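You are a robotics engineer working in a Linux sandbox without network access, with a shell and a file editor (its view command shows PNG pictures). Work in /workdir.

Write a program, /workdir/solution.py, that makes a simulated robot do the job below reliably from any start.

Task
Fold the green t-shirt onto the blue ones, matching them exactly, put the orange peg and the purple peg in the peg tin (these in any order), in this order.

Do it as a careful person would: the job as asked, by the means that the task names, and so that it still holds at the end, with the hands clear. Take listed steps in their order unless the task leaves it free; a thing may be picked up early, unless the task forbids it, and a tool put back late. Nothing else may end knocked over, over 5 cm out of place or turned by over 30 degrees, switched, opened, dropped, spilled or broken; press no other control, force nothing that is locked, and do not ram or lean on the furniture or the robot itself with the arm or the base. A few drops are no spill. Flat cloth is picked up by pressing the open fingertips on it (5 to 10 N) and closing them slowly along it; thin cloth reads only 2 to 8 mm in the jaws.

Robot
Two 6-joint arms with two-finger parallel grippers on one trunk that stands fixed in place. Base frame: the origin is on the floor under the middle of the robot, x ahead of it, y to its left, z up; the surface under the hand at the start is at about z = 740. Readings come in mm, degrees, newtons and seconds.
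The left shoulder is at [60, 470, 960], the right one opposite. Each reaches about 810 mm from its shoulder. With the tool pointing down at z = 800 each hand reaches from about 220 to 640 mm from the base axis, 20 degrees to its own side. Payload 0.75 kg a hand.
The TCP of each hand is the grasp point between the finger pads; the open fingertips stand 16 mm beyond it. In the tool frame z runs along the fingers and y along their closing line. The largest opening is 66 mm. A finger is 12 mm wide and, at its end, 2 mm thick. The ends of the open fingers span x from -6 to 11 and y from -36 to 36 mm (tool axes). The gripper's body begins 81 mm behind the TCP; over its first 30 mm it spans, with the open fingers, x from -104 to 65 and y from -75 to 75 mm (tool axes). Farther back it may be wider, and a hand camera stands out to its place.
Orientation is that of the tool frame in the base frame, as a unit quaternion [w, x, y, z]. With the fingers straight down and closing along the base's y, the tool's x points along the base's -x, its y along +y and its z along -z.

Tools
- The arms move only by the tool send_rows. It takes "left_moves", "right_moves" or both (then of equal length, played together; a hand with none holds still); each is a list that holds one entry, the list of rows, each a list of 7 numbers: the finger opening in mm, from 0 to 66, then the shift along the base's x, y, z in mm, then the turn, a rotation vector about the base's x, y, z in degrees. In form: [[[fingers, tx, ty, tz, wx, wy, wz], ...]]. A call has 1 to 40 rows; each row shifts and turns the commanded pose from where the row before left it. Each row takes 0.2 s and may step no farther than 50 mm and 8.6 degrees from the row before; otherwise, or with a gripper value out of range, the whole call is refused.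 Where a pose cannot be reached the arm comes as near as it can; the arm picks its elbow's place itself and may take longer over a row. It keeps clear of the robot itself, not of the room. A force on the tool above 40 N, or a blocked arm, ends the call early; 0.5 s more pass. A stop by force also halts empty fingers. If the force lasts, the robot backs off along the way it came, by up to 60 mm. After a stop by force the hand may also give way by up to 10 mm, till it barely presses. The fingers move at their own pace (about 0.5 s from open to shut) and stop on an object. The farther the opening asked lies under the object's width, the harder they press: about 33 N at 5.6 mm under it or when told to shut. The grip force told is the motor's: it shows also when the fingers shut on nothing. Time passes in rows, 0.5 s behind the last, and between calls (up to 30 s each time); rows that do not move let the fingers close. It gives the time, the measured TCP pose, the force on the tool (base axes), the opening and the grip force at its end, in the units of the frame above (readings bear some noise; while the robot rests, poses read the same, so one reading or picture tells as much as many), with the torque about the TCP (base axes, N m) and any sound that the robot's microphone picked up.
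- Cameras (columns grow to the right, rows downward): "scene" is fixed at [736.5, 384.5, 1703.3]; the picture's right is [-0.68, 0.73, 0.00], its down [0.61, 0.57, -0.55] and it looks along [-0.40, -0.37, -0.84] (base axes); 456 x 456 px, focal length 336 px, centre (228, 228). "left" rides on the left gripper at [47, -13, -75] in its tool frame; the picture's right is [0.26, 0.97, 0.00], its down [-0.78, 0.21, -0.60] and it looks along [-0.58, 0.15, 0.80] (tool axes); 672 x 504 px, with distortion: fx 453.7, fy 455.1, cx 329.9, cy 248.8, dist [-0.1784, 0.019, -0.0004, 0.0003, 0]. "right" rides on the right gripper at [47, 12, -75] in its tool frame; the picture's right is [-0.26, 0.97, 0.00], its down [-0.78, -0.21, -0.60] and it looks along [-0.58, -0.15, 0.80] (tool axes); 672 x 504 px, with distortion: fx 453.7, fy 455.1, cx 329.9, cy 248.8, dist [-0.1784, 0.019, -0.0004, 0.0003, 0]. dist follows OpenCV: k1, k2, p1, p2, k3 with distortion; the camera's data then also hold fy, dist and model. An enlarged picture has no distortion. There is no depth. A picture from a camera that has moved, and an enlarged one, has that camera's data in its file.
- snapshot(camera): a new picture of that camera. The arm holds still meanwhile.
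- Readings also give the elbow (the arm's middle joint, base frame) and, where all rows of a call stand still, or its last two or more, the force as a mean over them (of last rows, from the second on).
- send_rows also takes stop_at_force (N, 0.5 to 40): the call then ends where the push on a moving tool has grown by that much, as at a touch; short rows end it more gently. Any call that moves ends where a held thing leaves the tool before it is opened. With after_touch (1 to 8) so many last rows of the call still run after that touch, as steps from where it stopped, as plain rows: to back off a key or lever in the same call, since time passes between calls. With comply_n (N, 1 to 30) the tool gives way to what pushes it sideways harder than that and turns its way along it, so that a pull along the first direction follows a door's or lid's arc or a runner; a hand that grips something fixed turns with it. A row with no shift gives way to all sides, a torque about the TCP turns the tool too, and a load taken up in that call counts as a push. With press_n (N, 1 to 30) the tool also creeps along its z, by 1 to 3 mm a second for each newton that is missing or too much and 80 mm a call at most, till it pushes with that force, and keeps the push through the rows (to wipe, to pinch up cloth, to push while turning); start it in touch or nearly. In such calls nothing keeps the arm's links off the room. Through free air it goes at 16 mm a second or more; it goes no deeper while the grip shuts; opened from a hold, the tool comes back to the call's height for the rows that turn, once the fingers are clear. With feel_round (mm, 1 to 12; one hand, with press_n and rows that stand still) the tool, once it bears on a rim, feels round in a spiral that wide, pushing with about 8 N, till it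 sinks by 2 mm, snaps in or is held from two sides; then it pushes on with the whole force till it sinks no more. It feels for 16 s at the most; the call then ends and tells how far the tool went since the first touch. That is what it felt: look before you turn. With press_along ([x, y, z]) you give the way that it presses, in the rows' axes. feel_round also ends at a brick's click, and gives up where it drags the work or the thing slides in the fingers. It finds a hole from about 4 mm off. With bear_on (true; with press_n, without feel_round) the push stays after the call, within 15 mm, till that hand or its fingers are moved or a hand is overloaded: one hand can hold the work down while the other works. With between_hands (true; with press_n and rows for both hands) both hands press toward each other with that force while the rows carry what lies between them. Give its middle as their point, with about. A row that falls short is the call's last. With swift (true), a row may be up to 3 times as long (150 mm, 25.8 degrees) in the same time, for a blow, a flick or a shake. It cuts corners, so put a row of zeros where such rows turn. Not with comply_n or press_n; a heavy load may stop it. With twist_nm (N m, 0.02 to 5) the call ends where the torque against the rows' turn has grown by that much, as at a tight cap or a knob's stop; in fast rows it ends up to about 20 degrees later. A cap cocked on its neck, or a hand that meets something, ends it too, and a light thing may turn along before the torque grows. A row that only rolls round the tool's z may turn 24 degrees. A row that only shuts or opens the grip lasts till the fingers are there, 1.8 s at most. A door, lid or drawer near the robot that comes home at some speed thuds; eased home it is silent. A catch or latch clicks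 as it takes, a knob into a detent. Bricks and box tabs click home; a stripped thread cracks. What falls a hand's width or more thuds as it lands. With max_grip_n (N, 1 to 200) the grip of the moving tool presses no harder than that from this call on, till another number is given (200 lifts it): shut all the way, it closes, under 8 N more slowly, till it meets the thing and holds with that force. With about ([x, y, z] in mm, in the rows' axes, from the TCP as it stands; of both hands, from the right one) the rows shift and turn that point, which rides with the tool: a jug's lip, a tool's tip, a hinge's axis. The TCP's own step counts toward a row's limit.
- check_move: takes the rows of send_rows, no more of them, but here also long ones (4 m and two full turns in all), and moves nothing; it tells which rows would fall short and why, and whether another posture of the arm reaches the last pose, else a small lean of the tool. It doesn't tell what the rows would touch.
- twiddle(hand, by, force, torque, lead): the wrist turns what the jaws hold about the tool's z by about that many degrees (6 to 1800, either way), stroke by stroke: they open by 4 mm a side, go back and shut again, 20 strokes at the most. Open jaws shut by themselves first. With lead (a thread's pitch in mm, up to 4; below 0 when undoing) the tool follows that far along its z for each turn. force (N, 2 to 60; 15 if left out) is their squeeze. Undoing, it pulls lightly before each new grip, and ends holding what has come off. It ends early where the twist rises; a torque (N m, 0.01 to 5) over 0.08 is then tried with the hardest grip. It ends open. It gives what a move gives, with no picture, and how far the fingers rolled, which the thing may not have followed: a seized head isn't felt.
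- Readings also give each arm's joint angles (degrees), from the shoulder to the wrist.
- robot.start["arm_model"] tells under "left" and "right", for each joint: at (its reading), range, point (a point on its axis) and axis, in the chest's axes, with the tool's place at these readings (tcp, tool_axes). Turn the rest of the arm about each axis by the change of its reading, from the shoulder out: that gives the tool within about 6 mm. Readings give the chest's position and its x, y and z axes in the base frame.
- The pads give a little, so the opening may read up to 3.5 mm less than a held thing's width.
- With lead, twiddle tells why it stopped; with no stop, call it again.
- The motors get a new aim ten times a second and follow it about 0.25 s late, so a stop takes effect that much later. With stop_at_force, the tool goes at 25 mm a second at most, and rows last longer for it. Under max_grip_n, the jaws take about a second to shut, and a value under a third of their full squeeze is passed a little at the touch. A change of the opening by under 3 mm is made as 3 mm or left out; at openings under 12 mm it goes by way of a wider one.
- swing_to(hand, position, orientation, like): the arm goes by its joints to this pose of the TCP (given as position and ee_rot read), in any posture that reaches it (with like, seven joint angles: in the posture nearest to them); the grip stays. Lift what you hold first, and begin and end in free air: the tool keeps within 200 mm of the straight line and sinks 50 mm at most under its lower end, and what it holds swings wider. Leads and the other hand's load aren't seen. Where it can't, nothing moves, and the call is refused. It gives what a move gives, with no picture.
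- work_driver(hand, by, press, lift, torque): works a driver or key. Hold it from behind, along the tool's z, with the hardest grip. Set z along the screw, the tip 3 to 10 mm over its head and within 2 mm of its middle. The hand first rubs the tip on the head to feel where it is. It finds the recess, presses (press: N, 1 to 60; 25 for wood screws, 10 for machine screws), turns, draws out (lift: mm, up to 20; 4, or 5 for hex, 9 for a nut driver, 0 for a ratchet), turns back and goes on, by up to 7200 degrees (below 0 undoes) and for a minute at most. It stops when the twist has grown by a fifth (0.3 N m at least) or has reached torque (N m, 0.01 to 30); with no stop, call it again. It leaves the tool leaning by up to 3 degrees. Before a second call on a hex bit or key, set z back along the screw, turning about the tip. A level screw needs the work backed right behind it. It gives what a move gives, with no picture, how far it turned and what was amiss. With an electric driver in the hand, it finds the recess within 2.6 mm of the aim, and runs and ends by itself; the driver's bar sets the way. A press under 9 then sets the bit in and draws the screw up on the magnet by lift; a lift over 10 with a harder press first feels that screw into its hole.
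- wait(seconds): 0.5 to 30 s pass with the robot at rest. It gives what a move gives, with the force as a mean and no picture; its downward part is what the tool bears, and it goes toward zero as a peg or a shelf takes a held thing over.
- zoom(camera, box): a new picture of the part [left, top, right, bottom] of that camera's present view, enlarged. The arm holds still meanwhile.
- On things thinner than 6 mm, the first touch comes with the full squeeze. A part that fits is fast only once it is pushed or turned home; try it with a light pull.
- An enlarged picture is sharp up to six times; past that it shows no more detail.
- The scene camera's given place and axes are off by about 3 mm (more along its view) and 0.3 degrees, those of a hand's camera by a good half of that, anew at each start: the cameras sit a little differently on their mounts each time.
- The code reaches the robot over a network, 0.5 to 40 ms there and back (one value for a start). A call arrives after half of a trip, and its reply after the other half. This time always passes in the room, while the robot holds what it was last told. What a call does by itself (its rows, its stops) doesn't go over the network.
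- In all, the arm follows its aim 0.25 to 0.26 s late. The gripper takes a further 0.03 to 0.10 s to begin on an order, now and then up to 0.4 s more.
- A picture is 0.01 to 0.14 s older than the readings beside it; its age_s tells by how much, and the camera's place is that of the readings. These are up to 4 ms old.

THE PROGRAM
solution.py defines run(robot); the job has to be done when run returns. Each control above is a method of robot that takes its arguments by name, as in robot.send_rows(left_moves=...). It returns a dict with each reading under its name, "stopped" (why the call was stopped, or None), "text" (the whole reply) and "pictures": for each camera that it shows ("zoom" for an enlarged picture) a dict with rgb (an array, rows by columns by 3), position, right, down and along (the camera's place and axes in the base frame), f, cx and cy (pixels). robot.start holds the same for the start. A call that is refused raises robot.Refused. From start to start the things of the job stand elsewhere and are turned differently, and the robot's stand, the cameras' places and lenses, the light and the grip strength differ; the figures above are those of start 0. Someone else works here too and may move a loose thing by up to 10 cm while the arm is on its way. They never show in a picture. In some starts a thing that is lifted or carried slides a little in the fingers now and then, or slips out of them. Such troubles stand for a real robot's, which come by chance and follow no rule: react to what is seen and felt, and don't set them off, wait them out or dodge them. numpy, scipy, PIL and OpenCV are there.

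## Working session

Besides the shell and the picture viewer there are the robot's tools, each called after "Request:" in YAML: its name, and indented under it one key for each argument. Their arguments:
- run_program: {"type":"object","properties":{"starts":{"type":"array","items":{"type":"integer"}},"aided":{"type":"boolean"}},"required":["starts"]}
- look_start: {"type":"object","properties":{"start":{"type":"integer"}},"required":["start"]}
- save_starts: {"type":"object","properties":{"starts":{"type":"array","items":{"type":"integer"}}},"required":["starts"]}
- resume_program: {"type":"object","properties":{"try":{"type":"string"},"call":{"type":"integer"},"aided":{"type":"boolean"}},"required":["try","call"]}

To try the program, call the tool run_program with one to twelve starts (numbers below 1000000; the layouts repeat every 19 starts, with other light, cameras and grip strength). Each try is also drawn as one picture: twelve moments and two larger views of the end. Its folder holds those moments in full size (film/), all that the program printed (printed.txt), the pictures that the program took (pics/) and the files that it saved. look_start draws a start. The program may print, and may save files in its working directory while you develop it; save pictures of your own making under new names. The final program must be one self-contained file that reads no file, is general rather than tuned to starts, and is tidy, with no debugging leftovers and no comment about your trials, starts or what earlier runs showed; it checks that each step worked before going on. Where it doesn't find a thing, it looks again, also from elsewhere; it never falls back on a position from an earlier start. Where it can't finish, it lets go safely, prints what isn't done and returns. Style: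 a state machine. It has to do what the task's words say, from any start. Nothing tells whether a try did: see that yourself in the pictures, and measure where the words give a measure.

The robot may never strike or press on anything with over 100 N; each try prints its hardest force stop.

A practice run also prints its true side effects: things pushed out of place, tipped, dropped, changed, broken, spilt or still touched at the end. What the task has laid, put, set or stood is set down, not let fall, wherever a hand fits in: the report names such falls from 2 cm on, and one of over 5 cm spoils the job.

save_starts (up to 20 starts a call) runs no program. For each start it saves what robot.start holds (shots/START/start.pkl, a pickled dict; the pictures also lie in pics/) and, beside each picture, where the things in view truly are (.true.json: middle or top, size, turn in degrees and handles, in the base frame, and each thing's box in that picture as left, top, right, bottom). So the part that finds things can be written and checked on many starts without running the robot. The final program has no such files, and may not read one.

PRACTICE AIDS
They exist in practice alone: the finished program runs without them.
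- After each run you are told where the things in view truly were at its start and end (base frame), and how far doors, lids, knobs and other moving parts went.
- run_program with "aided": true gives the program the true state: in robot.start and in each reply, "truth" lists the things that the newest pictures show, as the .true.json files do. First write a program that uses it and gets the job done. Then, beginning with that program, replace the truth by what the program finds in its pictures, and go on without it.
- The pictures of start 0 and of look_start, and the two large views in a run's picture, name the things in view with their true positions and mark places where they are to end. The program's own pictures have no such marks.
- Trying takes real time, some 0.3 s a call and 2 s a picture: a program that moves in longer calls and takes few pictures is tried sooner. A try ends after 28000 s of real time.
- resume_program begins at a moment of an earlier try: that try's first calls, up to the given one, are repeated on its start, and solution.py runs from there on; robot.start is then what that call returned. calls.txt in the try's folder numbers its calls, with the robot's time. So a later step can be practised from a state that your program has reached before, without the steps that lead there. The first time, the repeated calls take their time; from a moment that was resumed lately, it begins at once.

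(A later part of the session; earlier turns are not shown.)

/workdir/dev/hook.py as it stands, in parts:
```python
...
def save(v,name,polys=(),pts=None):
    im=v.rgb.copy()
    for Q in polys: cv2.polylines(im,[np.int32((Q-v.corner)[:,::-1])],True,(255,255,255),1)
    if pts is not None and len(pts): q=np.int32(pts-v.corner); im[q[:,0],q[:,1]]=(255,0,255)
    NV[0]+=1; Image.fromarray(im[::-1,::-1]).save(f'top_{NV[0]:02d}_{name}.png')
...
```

Request:
run_program:
  starts: [401,404,408,420,423,427,439,442,446,458,461,465]
  aided: true

```text
start 401: the program ran to its end; ended at 225 s after 118 calls; force stops 0; side effects: none; picture: runs/033_start401/film.png
truly, at the start (base frame, mm): green t-shirt middle [413.0, -20.0, 742.0], its own corners (two of the hem, then the upper outer ends) [[181.0, -187.0, 742.0], [182.0, 146.0, 742.0], [528.0, 232.0, 743.0], [528.0, -273.0, 743.0]], the middle of its top edge [616.0, -20.0, 742.0], 100% lying open; orange peg middle [288.0, 395.0, 748.0], turned 141.0 degrees; wash tin top [592.0, -334.0, 744.0], turned -86.0 degrees; purple peg middle [367.0, 299.0, 748.0], turned -8.0 degrees; folded blue t-shirt middle [295.0, -422.0, 771.0], turned -92.0 degrees; folded blue t-shirt middle [294.0, -421.0, 750.0], turned -95.0 degrees; peg tin middle [592.0, -334.0, 762.0], turned -86.0 degrees
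truly, at the end (base frame, mm): green t-shirt middle [305.0, -414.0, 795.0], its own corners (two of the hem, then the upper outer ends) [[408.0, -364.0, 783.0], [390.0, -448.0, 789.0], [342.0, -378.0, 786.0], [328.0, -428.0, 790.0]], the middle of its top edge [406.0, -410.0, 789.0], 27% lying open; orange peg middle [288.0, 395.0, 748.0], turned 141.0 degrees; wash tin top [592.0, -334.0, 744.0], turned -86.0 degrees; folded blue t-shirt middle [295.0, -431.0, 771.0], turned -97.0 degrees; folded blue t-shirt middle [294.0, -422.0, 750.0], turned -95.0 degrees

start 404: the program ran to its end; ended at 309 s after 162 calls; force stops 0; side effects: none; picture: runs/033_start404/film.png
truly, at the start (base frame, mm): green t-shirt middle [413.0, -120.0, 742.0], its own corners (two of the hem, then the upper outer ends) [[181.0, -287.0, 742.0], [182.0, 46.0, 742.0], [528.0, 132.0, 743.0], [528.0, -373.0, 743.0]], the middle of its top edge [616.0, -120.0, 742.0], 100% lying open; orange peg middle [336.0, 382.0, 748.0], turned -137.0 degrees; wash tin top [509.0, -520.0, 744.0], turned -89.0 degrees; purple peg middle [229.0, 132.0, 748.0], turned -179.0 degrees; folded blue t-shirt middle [299.0, -535.0, 771.0], turned -96.0 degrees; folded blue t-shirt middle [297.0, -537.0, 750.0], turned -98.0 degrees; peg tin middle [509.0, -520.0, 762.0], turned -89.0 degrees
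truly, at the end (base frame, mm): green t-shirt middle [285.0, -541.0, 794.0], its own corners (two of the hem, then the upper outer ends) [[397.0, -489.0, 789.0], [375.0, -601.0, 794.0], [331.0, -510.0, 787.0], [300.0, -576.0, 792.0]], the middle of its top edge [389.0, -549.0, 790.0], 28% lying open; orange peg middle [336.0, 382.0, 748.0], turned -137.0 degrees; wash tin top [509.0, -520.0, 744.0], turned -89.0 degrees; purple peg middle [289.0, 248.0, 748.0], turned -178.0 degrees; folded blue t-shirt middle [299.0, -535.0, 771.0], turned -96.0 degrees; folded blue t-shirt middle [297.0, -537.0, 750.0], turned -98.0 degrees; peg tin middle [509.0, -520.0, 762.0], turned -89.0 degrees

start 408: the program ran to its end; ended at 202 s after 107 calls; force stops 0; side effects: none; picture: runs/033_start408/film.png
truly, at the start (base frame, mm): green t-shirt middle [440.0, -43.0, 742.0], its own corners (two of the hem, then the upper outer ends) [[214.0, -217.0, 742.0], [203.0, 116.0, 742.0], [547.0, 213.0, 743.0], [562.0, -291.0, 742.0]], the middle of its top edge [643.0, -36.0, 742.0], 100% lying open; orange peg middle [298.0, 201.0, 748.0], turned 174.0 degrees; wash tin top [655.0, -368.0, 744.0], turned -78.0 degrees; purple peg middle [581.0, 346.0, 748.0], turned 45.0 degrees; folded blue t-shirt middle [343.0, -493.0, 771.0], turned -91.0 degrees
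truly, at the end (base frame, mm): green t-shirt middle [346.0, -482.0, 795.0], its own corners (two of the hem, then the upper outer ends) [[449.0, -420.0, 784.0], [435.0, -528.0, 787.0], [380.0, -452.0, 787.0], [370.0, -513.0, 790.0]], the middle of its top edge [447.0, -481.0, 788.0], 27% lying open; orange peg middle [298.0, 201.0, 748.0], turned 174.0 degrees; wash tin top [655.0, -368.0, 744.0], turned -78.0 degrees; purple peg middle [581.0, 346.0, 748.0], turned 45.0 degrees; folded blue t-shirt middle [343.0, -493.0, 771.0], turned -91.0 degrees; folded blue t-shirt middle [341.0, -492.0, 750.0], turned -94.0 degrees

start 420: the program ran to its end; ended at 182 s after 105 calls; force stops 0; side effects: none; picture: runs/033_start420/film.png
truly, at the start (base frame, mm): green t-shirt middle [413.0, -20.0, 742.0], its own corners (two of the hem, then the upper outer ends) [[182.0, -187.0, 742.0], [182.0, 146.0, 742.0], [528.0, 232.0, 743.0], [528.0, -272.0, 743.0]], the middle of its top edge [616.0, -20.0, 742.0], 100% lying open; orange peg middle [287.0, 395.0, 748.0], turned 141.0 degrees; purple peg middle [367.0, 300.0, 748.0], turned -8.0 degrees
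truly, at the end (base frame, mm): green t-shirt middle [307.0, -406.0, 793.0], its own corners (two of the hem, then the upper outer ends) [[385.0, -348.0, 795.0], [384.0, -469.0, 787.0], [345.0, -354.0, 789.0], [327.0, -408.0, 791.0]], the middle of its top edge [415.0, -423.0, 779.0], 29% lying open; orange peg middle [287.0, 395.0, 748.0], turned 141.0 degrees; purple peg middle [367.0, 300.0, 748.0], turned -8.0 degrees; folded blue t-shirt middle [296.0, -428.0, 771.0], turned -94.0 degrees; folded blue t-shirt middle [294.0, -422.0, 750.0], turned -95.0 degrees

start 423: the program ran to its end; ended at 218 s after 121 calls; force stops 0; side effects: none; picture: runs/033_start423/film.png
truly, at the start (base frame, mm): green t-shirt middle [413.0, -120.0, 742.0], its own corners (two of the hem, then the upper outer ends) [[181.0, -287.0, 742.0], [182.0, 46.0, 742.0], [528.0, 132.0, 743.0], [528.0, -373.0, 743.0]], the middle of its top edge [616.0, -120.0, 742.0], 100% lying open; orange peg middle [336.0, 382.0, 748.0], turned -137.0 degrees; wash tin top [509.0, -520.0, 744.0], turned -89.0 degrees; purple peg middle [229.0, 132.0, 748.0], turned -179.0 degrees; folded blue t-shirt middle [299.0, -535.0, 771.0], turned -96.0 degrees; folded blue t-shirt middle [297.0, -537.0, 750.0], turned -98.0 degrees
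truly, at the end (base frame, mm): green t-shirt middle [297.0, -533.0, 796.0], its own corners (two of the hem, then the upper outer ends) [[401.0, -492.0, 788.0], [368.0, -629.0, 787.0], [328.0, -495.0, 789.0], [322.0, -558.0, 790.0]], the middle of its top edge [402.0, -545.0, 790.0], 27% lying open; orange peg middle [336.0, 382.0, 748.0], turned -137.0 degrees; wash tin top [509.0, -520.0, 744.0], turned -89.0 degrees; purple peg middle [289.0, 248.0, 748.0], turned -178.0 degrees; folded blue t-shirt middle [299.0, -535.0, 771.0], turned -96.0 degrees; folded blue t-shirt middle [297.0, -537.0, 750.0], turned -98.0 degrees; peg tin middle [509.0, -520.0, 762.0], turned -89.0 degrees

start 427: the program ran to its end; ended at 232 s after 120 calls; force stops 0; side effects: none; picture: runs/033_start427/film.png
truly, at the start (base frame, mm): green t-shirt middle [440.0, -43.0, 742.0], its own corners (two of the hem, then the upper outer ends) [[214.0, -217.0, 742.0], [203.0, 116.0, 742.0], [547.0, 213.0, 743.0], [562.0, -291.0, 742.0]], the middle of its top edge [643.0, -36.0, 742.0], 100% lying open; orange peg middle [298.0, 201.0, 748.0], turned 174.0 degrees; wash tin top [655.0, -368.0, 744.0], turned -78.0 degrees; purple peg middle [581.0, 346.0, 748.0], turned 45.0 degrees; folded blue t-shirt middle [343.0, -493.0, 771.0], turned -91.0 degrees; folded blue t-shirt middle [341.0, -492.0, 750.0], turned -94.0 degrees
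truly, at the end (base frame, mm): green t-shirt middle [343.0, -490.0, 796.0], its own corners (two of the hem, then the upper outer ends) [[443.0, -448.0, 787.0], [432.0, -567.0, 788.0], [386.0, -440.0, 787.0], [362.0, -503.0, 791.0]], the middle of its top edge [443.0, -489.0, 788.0], 26% lying open; orange peg middle [298.0, 201.0, 748.0], turned 174.0 degrees; wash tin top [655.0, -368.0, 744.0], turned -78.0 degrees; purple peg middle [581.0, 346.0, 748.0], turned 45.0 degrees; folded blue t-shirt middle [343.0, -493.0, 771.0], turned -91.0 degrees; folded blue t-shirt middle [341.0, -492.0, 750.0], turned -94.0 degrees

start 439: the program ran to its end; ended at 219 s after 119 calls; force stops 0; side effects: none; picture: runs/033_start439/film.png
truly, at the start (base frame, mm): green t-shirt middle [413.0, -20.0, 742.0], its own corners (two of the hem, then the upper outer ends) [[182.0, -187.0, 742.0], [182.0, 146.0, 742.0], [528.0, 232.0, 743.0], [528.0, -272.0, 743.0]], the middle of its top edge [616.0, -20.0, 742.0], 100% lying open; orange peg middle [287.0, 395.0, 748.0], turned 141.0 degrees; wash tin top [592.0, -334.0, 744.0], turned -86.0 degrees; purple peg middle [367.0, 300.0, 748.0], turned -8.0 degrees
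truly, at the end (base frame, mm): green t-shirt middle [302.0, -423.0, 796.0], its own corners (two of the hem, then the upper outer ends) [[406.0, -342.0, 779.0], [400.0, -471.0, 789.0], [327.0, -379.0, 792.0], [311.0, -444.0, 793.0]], the middle of its top edge [400.0, -431.0, 792.0], 26% lying open; orange peg middle [287.0, 395.0, 748.0], turned 141.0 degrees; wash tin top [592.0, -334.0, 744.0], turned -86.0 degrees; purple peg middle [367.0, 300.0, 748.0], turned -8.0 degrees; folded blue t-shirt middle [295.0, -422.0, 771.0], turned -92.0 degrees; folded blue t-shirt middle [294.0, -421.0, 750.0], turned -95.0 degrees

start 442: the program ran to its end; ended at 300 s after 154 calls; force stops 0; side effects: none; picture: runs/033_start442/film.png
truly, at the start (base frame, mm): green t-shirt middle [413.0, -120.0, 742.0], its own corners (two of the hem, then the upper outer ends) [[181.0, -287.0, 742.0], [182.0, 46.0, 742.0], [528.0, 132.0, 743.0], [528.0, -373.0, 743.0]], the middle of its top edge [616.0, -120.0, 742.0], 100% lying open; orange peg middle [336.0, 382.0, 748.0], turned -137.0 degrees; wash tin top [509.0, -520.0, 744.0], turned -89.0 degrees; purple peg middle [229.0, 132.0, 748.0], turned -179.0 degrees; folded blue t-shirt middle [299.0, -535.0, 771.0], turned -96.0 degrees; folded blue t-shirt middle [297.0, -537.0, 750.0], turned -98.0 degrees; peg tin middle [509.0, -520.0, 762.0], turned -89.0 degrees
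truly, at the end (base frame, mm): green t-shirt middle [294.0, -536.0, 798.0], its own corners (two of the hem, then the upper outer ends) [[394.0, -489.0, 798.0], [370.0, -627.0, 792.0], [330.0, -473.0, 789.0], [323.0, -547.0, 791.0]], the middle of its top edge [399.0, -532.0, 792.0], 25% lying open; orange peg middle [336.0, 382.0, 748.0], turned -137.0 degrees; wash tin top [509.0, -520.0, 744.0], turned -89.0 degrees; purple peg middle [294.0, 243.0, 748.0], turned -178.0 degrees; folded blue t-shirt middle [299.0, -535.0, 771.0], turned -96.0 degrees; folded blue t-shirt middle [297.0, -537.0, 750.0], turned -98.0 degrees; peg tin middle [509.0, -520.0, 762.0], turned -89.0 degrees

start 446: the program ran to its end; ended at 206 s after 115 calls; force stops 0; side effects: none; picture: runs/033_start446/film.png
truly, at the start (base frame, mm): green t-shirt middle [440.0, -43.0, 742.0], its own corners (two of the hem, then the upper outer ends) [[214.0, -217.0, 742.0], [203.0, 116.0, 742.0], [547.0, 213.0, 743.0], [562.0, -291.0, 742.0]], the middle of its top edge [643.0, -36.0, 742.0], 100% lying open; orange peg middle [298.0, 201.0, 748.0], turned 174.0 degrees; wash tin top [655.0, -368.0, 744.0], turned -78.0 degrees; purple peg middle [581.0, 346.0, 748.0], turned 45.0 degrees
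truly, at the end (base frame, mm): green t-shirt middle [337.0, -489.0, 796.0], its own corners (two of the hem, then the upper outer ends) [[435.0, -424.0, 789.0], [418.0, -546.0, 787.0], [376.0, -447.0, 787.0], [375.0, -531.0, 798.0]], the middle of its top edge [442.0, -505.0, 787.0], 27% lying open; orange peg middle [298.0, 201.0, 748.0], turned 174.0 degrees; wash tin top [655.0, -368.0, 744.0], turned -78.0 degrees; purple peg middle [581.0, 346.0, 748.0], turned 45.0 degrees; folded blue t-shirt middle [343.0, -493.0, 771.0], turned -91.0 degrees; folded blue t-shirt middle [341.0, -492.0, 750.0], turned -94.0 degrees

start 458: the program ran to its end; ended at 222 s after 127 calls; force stops 0; side effects: none; picture: runs/033_start458/film.png
truly, at the start (base frame, mm): green t-shirt middle [413.0, -20.0, 742.0], its own corners (two of the hem, then the upper outer ends) [[182.0, -187.0, 742.0], [182.0, 146.0, 742.0], [528.0, 232.0, 743.0], [528.0, -272.0, 743.0]], the middle of its top edge [616.0, -20.0, 742.0], 100% lying open; orange peg middle [287.0, 395.0, 748.0], turned 141.0 degrees; wash tin top [592.0, -334.0, 744.0], turned -86.0 degrees; purple peg middle [367.0, 300.0, 748.0], turned -8.0 degrees; folded blue t-shirt middle [295.0, -421.0, 771.0], turned -92.0 degrees; folded blue t-shirt middle [294.0, -421.0, 750.0], turned -95.0 degrees
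truly, at the end (base frame, mm): green t-shirt middle [304.0, -419.0, 795.0], its own corners (two of the hem, then the upper outer ends) [[397.0, -352.0, 788.0], [395.0, -468.0, 787.0], [336.0, -362.0, 794.0], [336.0, -421.0, 795.0]], the middle of its top edge [407.0, -429.0, 789.0], 25% lying open; orange peg middle [287.0, 395.0, 748.0], turned 141.0 degrees; wash tin top [592.0, -334.0, 744.0], turned -86.0 degrees; purple peg middle [367.0, 300.0, 748.0], turned -8.0 degrees; folded blue t-shirt middle [295.0, -422.0, 771.0], turned -92.0 degrees; folded blue t-shirt middle [294.0, -421.0, 750.0], turned -95.0 degrees

start 461: the program ran to its end; ended at 220 s after 122 calls; force stops 0; side effects: none; picture: runs/033_start461/film.png
truly, at the start (base frame, mm): green t-shirt middle [413.0, -120.0, 742.0], its own corners (two of the hem, then the upper outer ends) [[181.0, -287.0, 742.0], [182.0, 46.0, 742.0], [528.0, 132.0, 743.0], [528.0, -373.0, 743.0]], the middle of its top edge [616.0, -120.0, 742.0], 100% lying open; orange peg middle [336.0, 382.0, 748.0], turned -137.0 degrees; wash tin top [509.0, -520.0, 744.0], turned -89.0 degrees; purple peg middle [229.0, 132.0, 748.0], turned -179.0 degrees; folded blue t-shirt middle [299.0, -535.0, 771.0], turned -96.0 degrees; peg tin middle [509.0, -520.0, 762.0], turned -89.0 degrees; folded blue t-shirt middle [297.0, -537.0, 750.0], turned -98.0 degrees
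truly, at the end (base frame, mm): green t-shirt middle [294.0, -534.0, 795.0], its own corners (two of the hem, then the upper outer ends) [[401.0, -489.0, 788.0], [376.0, -622.0, 788.0], [325.0, -478.0, 800.0], [312.0, -553.0, 790.0]], the middle of its top edge [397.0, -552.0, 790.0], 26% lying open; orange peg middle [336.0, 382.0, 748.0], turned -137.0 degrees; wash tin top [509.0, -520.0, 744.0], turned -89.0 degrees; purple peg middle [290.0, 246.0, 748.0], turned -179.0 degrees; folded blue t-shirt middle [299.0, -535.0, 771.0], turned -96.0 degrees; folded blue t-shirt middle [297.0, -537.0, 750.0], turned -98.0 degrees; peg tin middle [509.0, -520.0, 762.0], turned -89.0 degrees

start 465: the program ran to its end; ended at 184 s after 100 calls; force stops 0; side effects: none; picture: runs/033_start465/film.png
truly, at the start (base frame, mm): green t-shirt middle [440.0, -43.0, 742.0], its own corners (two of the hem, then the upper outer ends) [[214.0, -217.0, 742.0], [203.0, 116.0, 742.0], [547.0, 213.0, 743.0], [562.0, -291.0, 742.0]], the middle of its top edge [643.0, -36.0, 742.0], 100% lying open; orange peg middle [298.0, 201.0, 748.0], turned 174.0 degrees; wash tin top [655.0, -368.0, 744.0], turned -78.0 degrees; purple peg middle [581.0, 346.0, 748.0], turned 45.0 degrees
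truly, at the end (base frame, mm): green t-shirt middle [342.0, -496.0, 795.0], its own corners (two of the hem, then the upper outer ends) [[445.0, -435.0, 788.0], [433.0, -552.0, 787.0], [375.0, -446.0, 797.0], [358.0, -528.0, 794.0]], the middle of its top edge [444.0, -500.0, 789.0], 25% lying open; orange peg middle [298.0, 201.0, 748.0], turned 174.0 degrees; wash tin top [655.0, -368.0, 744.0], turned -78.0 degrees; purple peg middle [581.0, 346.0, 748.0], turned 45.0 degrees; folded blue t-shirt middle [343.0, -493.0, 771.0], turned -91.0 degrees; folded blue t-shirt middle [341.0, -492.0, 750.0], turned -94.0 degrees
```

```bash
cd /workdir; python3 dev/endm.py 033; python3 dev/seq.py 033 - 266x6 extent:-1 end:0; grep -E "TROUB|Error" runs/033_*/log.txt | grep -v "dev stop" | cut -c1-200
```

```text
401 over n,r,f,l [-11 -14   6  31] size [224 206] yaw L,R,N,rect [9 1 7 6] fill 0.78 nearx 201.28678474679504 dc [10 17] top 835.0 pile err [-3. 15.  5.]
404 over n,r,f,l [ 2 18 -5 -3] size [226 204] yaw L,R,N,rect [ 1 -2 -3 -3] fill 0.78 nearx 180.4797473776507 dc [-14  -6] top 818.0 pile err [1. 0. 0.]
408 over n,r,f,l [-16   2   6  16] size [218 207] yaw L,R,N,rect [ 4 -4 -6 -1] fill 0.78 nearx 244.50770726270582 dc [ 3 11] top 827.0 pile err [ 3.  1. -1.]
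420 over n,r,f,l [-14 -10   7  34] size [222 213] yaw L,R,N,rect [ 9 -3  2  6] fill 0.87 nearx 196.78386808153851 dc [11 22] top 825.0 pile err [-7. 13.  2.]
423 over n,r,f,l [-11  10   3  -1] size [222 198] yaw L,R,N,rect [ 3 -2 -5 -2] fill 0.76 nearx 189.24738942518593 dc [-2  2] top 833.0 pile err [-2. -2. -0.]
427 over n,r,f,l [-16   3   2   3] size [216 196] yaw L,R,N,rect [ 2 -6 -8 -2] fill 0.79 nearx 242.95154350016014 dc [0 3] top 836.0 pile err [ 1.  2. -1.]
439 over n,r,f,l [-11   7   1   7] size [219 202] yaw L,R,N,rect [ 6 -8  2  2] fill 0.76 nearx 193.02626791224793 dc [ 7 -1] top 818.0 pile err [-5.  4. -0.]
442 over n,r,f,l [-9  7 -3 10] size [218 206] yaw L,R,N,rect [12  4 -1  5] fill 0.87 nearx 193.01175534396765 dc [-5 -1] top 843.0 pile err [-1.  2.  0.]
446 over n,r,f,l [-3 10 -4 11] size [222 210] yaw L,R,N,rect [  5 -12  -3  -4] fill 0.85 nearx 231.17990777478695 dc [-6  4] top 822.0 pile err [-3.  0. -1.]
458 over n,r,f,l [-11  -3   3   4] size [221 190] yaw L,R,N,rect [ 4 -4  2  2] fill 0.77 nearx 193.77151816165315 dc [9 3] top 819.0 pile err [-7.  5. -0.]
461 over n,r,f,l [-3  9 -2 -6] size [224 191] yaw L,R,N,rect [ 2 -2 -7 -4] fill 0.77 nearx 181.41379262825586 dc [-5  1] top 822.0 pile err [-2. -1.  1.]
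465 over n,r,f,l [-9  5  4 -7] size [224 187] yaw L,R,N,rect [ 1 -3 -6 -2] fill 0.78 nearx 236.53434578380342 dc [-1 -3] top 819.0 pile err [-0.  3. -1.]
mean [-9.3  3.5  1.7  8.3  4.9 -3.4 -2.2  0.2] sd [ 5.3  8.6  3.9 12.7  3.4  3.9  4.3  3.5]
```

View /workdir/pics/v.png

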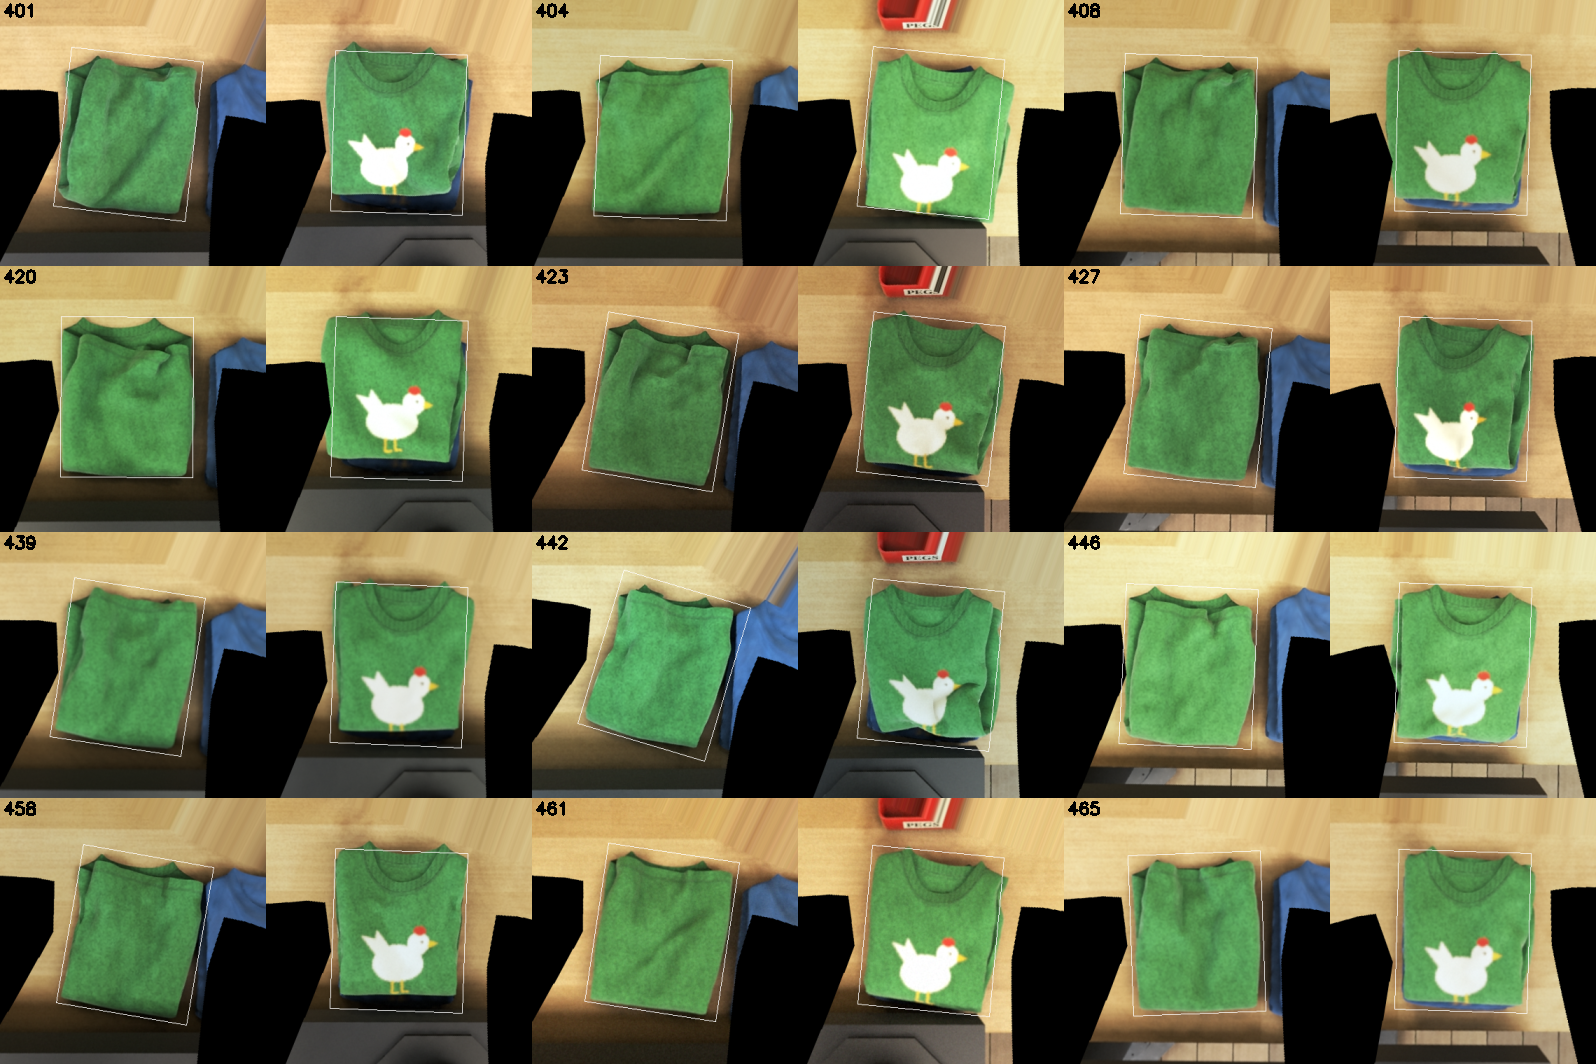

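```bash
cd /workdir; for k in 401 420; do awk '/STATE BRING_ALONGSIDE/{c++} c>=1' runs/033_start$k/log.txt | grep -v -E "park<|touch_down|travel<" | cut -c1-175 | sed 's/\.0\b//g'; echo; done; grep -E "STATE|SEE (packet|blue|edge)" runs/033_start442/log.txt | awk '/STATE BRING_ALONGSIDE/{c++} c>=1' | cut -c1-120
```

```text
 133.6 STATE BRING_ALONGSIDE call 76
 136.2 SEE blue scene (290,-417,-3.3) | true [295, -422, 771] -92
 149.1   bring_alongside<run r tip=[ 310. -206.  748.] e=[12. 16.  2.] Fz=12 w=66 press 
 150.4   bring_alongside<run r tip=[ 319. -201.  812.] e=[ 9.  5. -8.] Fz=-3 w=66 
 150.4 STATE INSPECT call 83
 152.6 SEE packet (306,-213,-2) [103.] share 0.86 | true c [302, -210] hem [396, -288, 763] [392, -185, 746] neck [405, -217, 742] top 794
 152.6 STATE BRING_ALONGSIDE call 85
 155 SEE blue scene (289,-416,-2.4) | true [295, -422, 771] -92
 155 STATE STACK call 87
 162.6 SEE blue hand (293,-416,-1.6) | true [295, -422, 771] -92
 164.8 SEE packet (306,-206,-3.6) [99.] share 0.95 | true c [302, -210] hem [396, -288, 763] [392, -185, 746] neck [405, -217, 742] top 794
 164.8 SEE extent [-111.  -99.  104.   96.] size [214. 195.] frame (306,-206,-3.6) | true c [302, -210] hem [396, -288, 763] [392, -185, 746] neck [405, -217, 742] top 794
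 172.6   pinch<stack r tip=[ 330. -123.  813.] e=[-0.  0. -6.] Fz=2 w=66 
 172.6 SEE edge [ 0.  4. -0.]
 177.5   pinch<stack r tip=[ 331. -140.  743.] e=[2. 7. 3.] Fz=2 w=4.2 
 180.2   pinch<stack r tip=[334. -96. 832.] e=[ 1.  2. -1.] Fz=-2 w=25.2 
 180.2 STATE INSPECT call 98
 182.7 SEE packet (307,-216,-5.2) [100.] share 0.91 | true c [302, -211] hem [396, -290, 763] [393, -190, 746] neck [406, -219, 742] top 794
 182.7 STATE BRING_ALONGSIDE call 100
 185.3 SEE blue scene (289,-416,-2.1) | true [295, -422, 771] -92
 185.3 STATE STACK call 102
 193.2 SEE blue hand (292,-416,-1.7) | true [295, -422, 771] -92
 195.3 SEE packet (305,-209,-6.5) [95.] share 0.98 | true c [302, -211] hem [396, -290, 763] [393, -190, 746] neck [406, -219, 742] top 794
 195.3 SEE extent [-111.  -96.  104.   97.] size [215. 193.] frame (305,-209,-6.5) | true c [302, -211] hem [396, -290, 763] [393, -190, 746] neck [406, -219, 742] top 794
 203.1   pinch<stack r tip=[ 336. -136.  815.] e=[ 3. -1. -4.] Fz=1 w=66 
 203.1 SEE edge [-0. -1.  0.]
 208   pinch<stack r tip=[ 333. -157.  748.] e=[3. 6. 7.] Fz=3 w=7.4 
 214.5   stack<run r tip=[ 325. -495.  810.] e=[15. -6.  2.] Fz=0 w=6.8 
 214.5 PEEK [305, -414, 798] | true c [305, -414] hem [408, -365, 784] [389, -448, 790] neck [405, -412, 789] top 842 blue [295, -431] -97
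 217.1   stack<run r tip=[ 311. -557.  926.] e=[ 6. -7.  7.] Fz=-4 w=23.8 
 217.1 PEEK [305, -414, 795] | true c [305, -414] hem [408, -364, 783] [390, -448, 789] neck [406, -410, 789] top 835 blue [295, -431] -97
 217.1 STATE CHECK_STACK call 116
 224.7 SEE end [-91. -97. 124. 105.] size [215. 202.] frame (292,-416,-1.7) | true c [305, -414] hem [408, -364, 783] [390, -448, 789] neck [406, -410, 789] top 835
 224.7 TROUBLE dev stop ['putting the orange peg in the tin', 'putting the purple peg in the tin']

 123.5 STATE BRING_ALONGSIDE call 78
 125.7 SEE blue scene (287,-417,-0.2) | true [295, -421, 771] -92
 138.6   bring_alongside<run r tip=[ 308. -210.  747.] e=[10. 12.  2.] Fz=11 w=65.5 press 
 139.9   bring_alongside<run r tip=[ 315. -206.  813.] e=[ 8.  3. -7.] Fz=-3 w=65.5 
 139.9 STATE INSPECT call 85
 141.4 SEE packet (313,-214,-0.8) [106.] share 0.80 | true c [311, -210] hem [385, -270, 757] [392, -171, 761] neck [427, -198, 742] top 784
 141.4 STATE BRING_ALONGSIDE call 87
 144.1 SEE blue scene (284,-414,0.8) | true [295, -421, 771] -92
 144.1 STATE STACK call 89
 150.9 SEE blue hand (289,-415,-1.9) | true [295, -421, 771] -92
 153 SEE packet (315,-205,-0.4) [91.] share 0.96 | true c [311, -210] hem [385, -270, 757] [392, -171, 761] neck [427, -198, 742] top 784
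 153 SEE extent [-114.  -98.  111.   93.] size [225. 191.] frame (315,-205,-0.4) | true c [311, -210] hem [385, -270, 757] [392, -171, 761] neck [427, -198, 742] top 784
 160.5   pinch<stack r tip=[ 333. -134.  816.] e=[ 2. -2. -6.] Fz=1 w=65.5 
 160.5 SEE edge [ 0.  8. -0.]
 165.3   pinch<stack r tip=[ 333. -141.  746.] e=[2. 7. 5.] Fz=6 w=8.8 
 171.9   stack<run r tip=[ 323. -500.  804.] e=[14. -7. -4.] Fz=2 w=6.6 
 171.9 PEEK [307, -407, 795] | true c [307, -407] hem [385, -349, 794] [383, -470, 787] neck [415, -425, 781] top 841 blue [296, -428] -94
 174.4   stack<run r tip=[ 309. -559.  920.] e=[ 5. -5.  0.] Fz=-3 w=24.5 
 174.4 PEEK [307, -406, 793] | true c [307, -406] hem [385, -348, 795] [384, -469, 787] neck [415, -423, 779] top 825 blue [296, -428] -94
 174.4 STATE CHECK_STACK call 103
 182 SEE end [-89. -97. 125. 113.] size [214. 210.] frame (289,-415,-1.9) | true c [307, -406] hem [385, -348, 795] [384, -469, 787] neck [415, -423, 779] top 825
 182 TROUBLE dev stop ['putting the orange peg in the tin', 'putting the purple peg in the tin']

 153.3 STATE BRING_ALONGSIDE call 94
 155.9 SEE blue scene (297,-533,-6.7) | true [299.0, -535.0, 771.0] -96.0
 171.1 STATE INSPECT call 101
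 173.5 SEE packet (323,-336,-8.3) [99.] share 0.96 | true c [313, -327] hem [401, -404, 757] [415, -289, 764] neck [420,
 173.5 STATE BRING_ALONGSIDE call 103
 175.5 SEE blue scene (301,-538,-5.3) | true [299.0, -535.0, 771.0] -96.0
 175.5 STATE STACK call 105
 181.5 SEE blue hand (297,-532,-5.3) | true [299.0, -535.0, 771.0] -96.0
 194.1 SEE packet (322,-335,-9.1) [97.] share 0.89 | true c [313, -327] hem [401, -404, 757] [415, -289, 764] neck [420,
 201.9 SEE edge [ 1.  6. -0.]
 209.4 STATE INSPECT call 117
 212.0 SEE packet (322,-342,-9.9) [93.] share 0.96 | true c [313, -332] hem [400, -406, 757] [416, -294, 762] neck [419,
 212.0 STATE BRING_ALONGSIDE call 119
 214.0 SEE blue scene (302,-538,-5.6) | true [299.0, -535.0, 771.0] -96.0
 214.0 STATE STACK call 121
 220.2 SEE blue hand (298,-532,-5.4) | true [299.0, -535.0, 771.0] -96.0
 232.8 SEE packet (321,-339,-13.6) [92.] share 0.94 | true c [313, -332] hem [400, -406, 757] [416, -294, 762] neck [419
 240.6 SEE edge [-1. -3.  0.]
 248.1 STATE INSPECT call 133
 250.6 SEE packet (321,-355,-13.5) [91.] share 0.91 | true c [313, -345] hem [398, -419, 757] [416, -313, 763] neck [419
 250.6 STATE BRING_ALONGSIDE call 135
 252.7 SEE blue scene (302,-538,-5.6) | true [299.0, -535.0, 771.0] -96.0
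 252.7 STATE STACK call 137
 259.1 SEE blue hand (298,-533,-5.7) | true [299.0, -535.0, 771.0] -96.0
 271.8 SEE packet (320,-354,-16.7) [89.] share 0.95 | true c [313, -345] hem [398, -419, 757] [416, -313, 763] neck [419
 279.7 SEE edge [-1. -4.  0.]
 293.0 STATE CHECK_STACK call 152
```

```bash
cd /workdir; for k in 458 461 465 401 404 408 420 423 427 439 442 446; do echo -n "$k: "; grep -A1 -E "touch_down<pinch.*press" runs/033_start$k/log.txt | grep "pinch<stack" | sed -E 's/.*tip=\[ *([0-9]+)\. +(-[0-9]+)\. +([0-9]+)\.\].*w=([0-9.]+).*/(\1 \2 \3 w\4)/' | tr '\n' ' '; grep -E "^ *[0-9.]+   stack<run" runs/033_start$k/log.txt | head -1 | cut -c20-90 | tr '\n' ' '; grep PEEK runs/033_start$k/log.txt | sed -E 's/.*PEEK (\[[^]]*\]).*(blue.*)/\1 \2/' | tr '\n' ' ' | sed 's/\.0//g';  grep "SEE blue hand" runs/033_start$k/log.txt | tail -1 | cut -c21- | sed 's/\.0\b//g'; done
```

```text
458: (325 -152 743 w4.2) (334 -174 744 w4.2) (336 -190 746 w6.4) r tip=[ 324. -490.  806.] e=[13. -4. -2.] Fz=1 w=5.0  [304, -419, 797] blue [295, -422] -92 [304, -419, 795] blue [295, -422] -92  (288,-417,-2.2) | true [295, -421, 771] -92
461: (361 -279 749 w8.2) r tip=[ 315. -618.  807.] e=[ 4. -3. -1.] Fz=1 w=6.6  [294, -533, 797] blue [299, -535] -96 [294, -534, 795] blue [299, -535] -96  (297,-536,-5.5) | true [299, -535, 771] -96
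465: (373 -232 746 w7.2) r tip=[ 364. -572.  809.] e=[ 7. -5.  1.] Fz=2 w=6.9  [342, -495, 798] blue [343, -493] -91 [342, -496, 795] blue [343, -493] -91  (343,-490,-1.6) | true [343, -493, 771] -91
401: (331 -140 743 w4.2) (333 -157 748 w7.4) r tip=[ 325. -495.  810.] e=[15. -6.  2.] Fz=0 w=6.8  [305, -414, 798] blue [295, -431] -97 [305, -414, 795] blue [295, -431] -97  (292,-416,-1.7) | true [295, -422, 771] -92
404: (355 -260 748 w4.2) (354 -279 749 w6.1) (336 -276 748 w7.6) r tip=[ 312. -609.  811.] e=[ 1. -5.  3.] Fz=2 w=7.1  [287, -536, 801] blue [299, -535] -96 [285, -541, 794] blue [299, -535] -96  (300,-535,-5.7) | true [299, -535, 771] -96
408: (393 -224 746 w6.8) r tip=[ 367. -576.  808.] e=[ 8. -7. -0.] Fz=0 w=6.5  [346, -482, 797] blue [343, -493] -91 [346, -482, 795] blue [343, -493] -91  (346,-492,-1.6) | true [343, -493, 771] -91
420: (333 -141 746 w8.8) r tip=[ 323. -500.  804.] e=[14. -7. -4.] Fz=2 w=6.6  [307, -407, 795] blue [296, -428] -94 [307, -406, 793] blue [296, -428] -94  (289,-415,-1.9) | true [295, -421, 771] -92
423: (357 -290 748 w7.9) r tip=[ 313. -621.  809.] e=[ 4. -5.  1.] Fz=0 w=6.1  [297, -532, 798] blue [299, -535] -96 [297, -533, 796] blue [299, -535] -96  (297,-537,-6.2) | true [299, -535, 771] -96
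427: (384 -230 746 w3.6) (390 -253 750 w7.0) r tip=[ 368. -567.  810.] e=[ 9. -3.  2.] Fz=0 w=5.0  [344, -488, 799] blue [343, -493] -91 [343, -490, 796] blue [343, -493] -91  (344,-491,-2) | true [343, -493, 771] -91
439: (337 -154 747 w4.2) (337 -166 747 w6.5) r tip=[ 323. -500.  803.] e=[15. -9. -5.] Fz=0 w=4.8  [302, -423, 796] blue [295, -422] -92 [302, -423, 796] blue [295, -422] -92  (290,-418,-2.2) | true [295, -421, 771] -92
442: (351 -279 750 w3.5) (350 -302 750 w3.8) (349 -324 751 w7.7) r tip=[ 315. -610.  811.] e=[ 5. -7.  3.] Fz=1 w=4.5  [294, -535, 801] blue [299, -535] -96 [294, -536, 798] blue [299, -535] -96  (298,-533,-5.7) | true [299, -535, 771] -96
446: (364 -225 746 w6.5) r tip=[ 356. -579.  805.] e=[  7. -10.  -3.] Fz=2 w=5.4  [337, -489, 797] blue [343, -493] -91 [337, -489, 796] blue [343, -493] -91  (340,-493,-2.1) | true [343, -493, 771] -91
```

```bash
cd /workdir; python3 - <<'E'
import glob,re,numpy as np,cv2
from PIL import Image
rows=[]
for k in (458,404,442,401,439,427):
    T=sorted(glob.glob(f'runs/033_start{k}/top_*_extent.png'))
    ims=[cv2.resize(np.array(Image.open(t).convert('RGB'))[50:330,50:330],(266,266),interpolation=cv2.INTER_AREA) for t in T]
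    cv2.putText(ims[0],str(k),(3,16),0,.55,(0,0,0),2)
    rows+=ims
for k in (461,465,408,420,423,446):
    t=sorted(glob.glob(f'runs/033_start{k}/top_*_extent.png'))[0]
    im=cv2.resize(np.array(Image.open(t).convert('RGB'))[50:330,50:330],(266,266),interpolation=cv2.INTER_AREA); cv2.putText(im,str(k)+' ok',(3,16),0,.55,(0,0,0),2); rows.append(im)
rows=rows[:15]+[rows[0]*0]*3+rows[15:]
Image.fromarray(np.vstack([np.hstack(rows[i:i+6]) for i in range(0,24,6)])).save('pics/v.png')
E
for k in runs/032_*; do echo -n "${k: -3}: "; grep -A1 -E "touch_down<pinch.*press" $k/log.txt | grep "pinch<stack" | sed -E 's/.*w=([0-9.]+).*/\1/' | tr '\n' ' '; done; echo;  for k in runs/031_*; do echo -n "${k: -3}: "; grep -A1 -E "touch_down<pinch.*press" $k/log.txt | grep "pinch<stack" | sed -E 's/.*w=([0-9.]+).*/\1/' | tr '\n' ' '; done
```

```text
323: 7.6 324: 7.4 331: 8.9 342: 6.3 7.0 343: 7.0 350: 6.8 361: 6.0 4.6 7.8 362: 8.1 369: 7.4 380: 6.5 381: 8.6 388: 7.1 
304: 6.7 305: 7.6 306: 6.5 307: 6.1 7.8 309: 6.4 310: 7.3 311: 312: 8.0 316: 7.0 317: 8.2 318: 319: 7.6 
```

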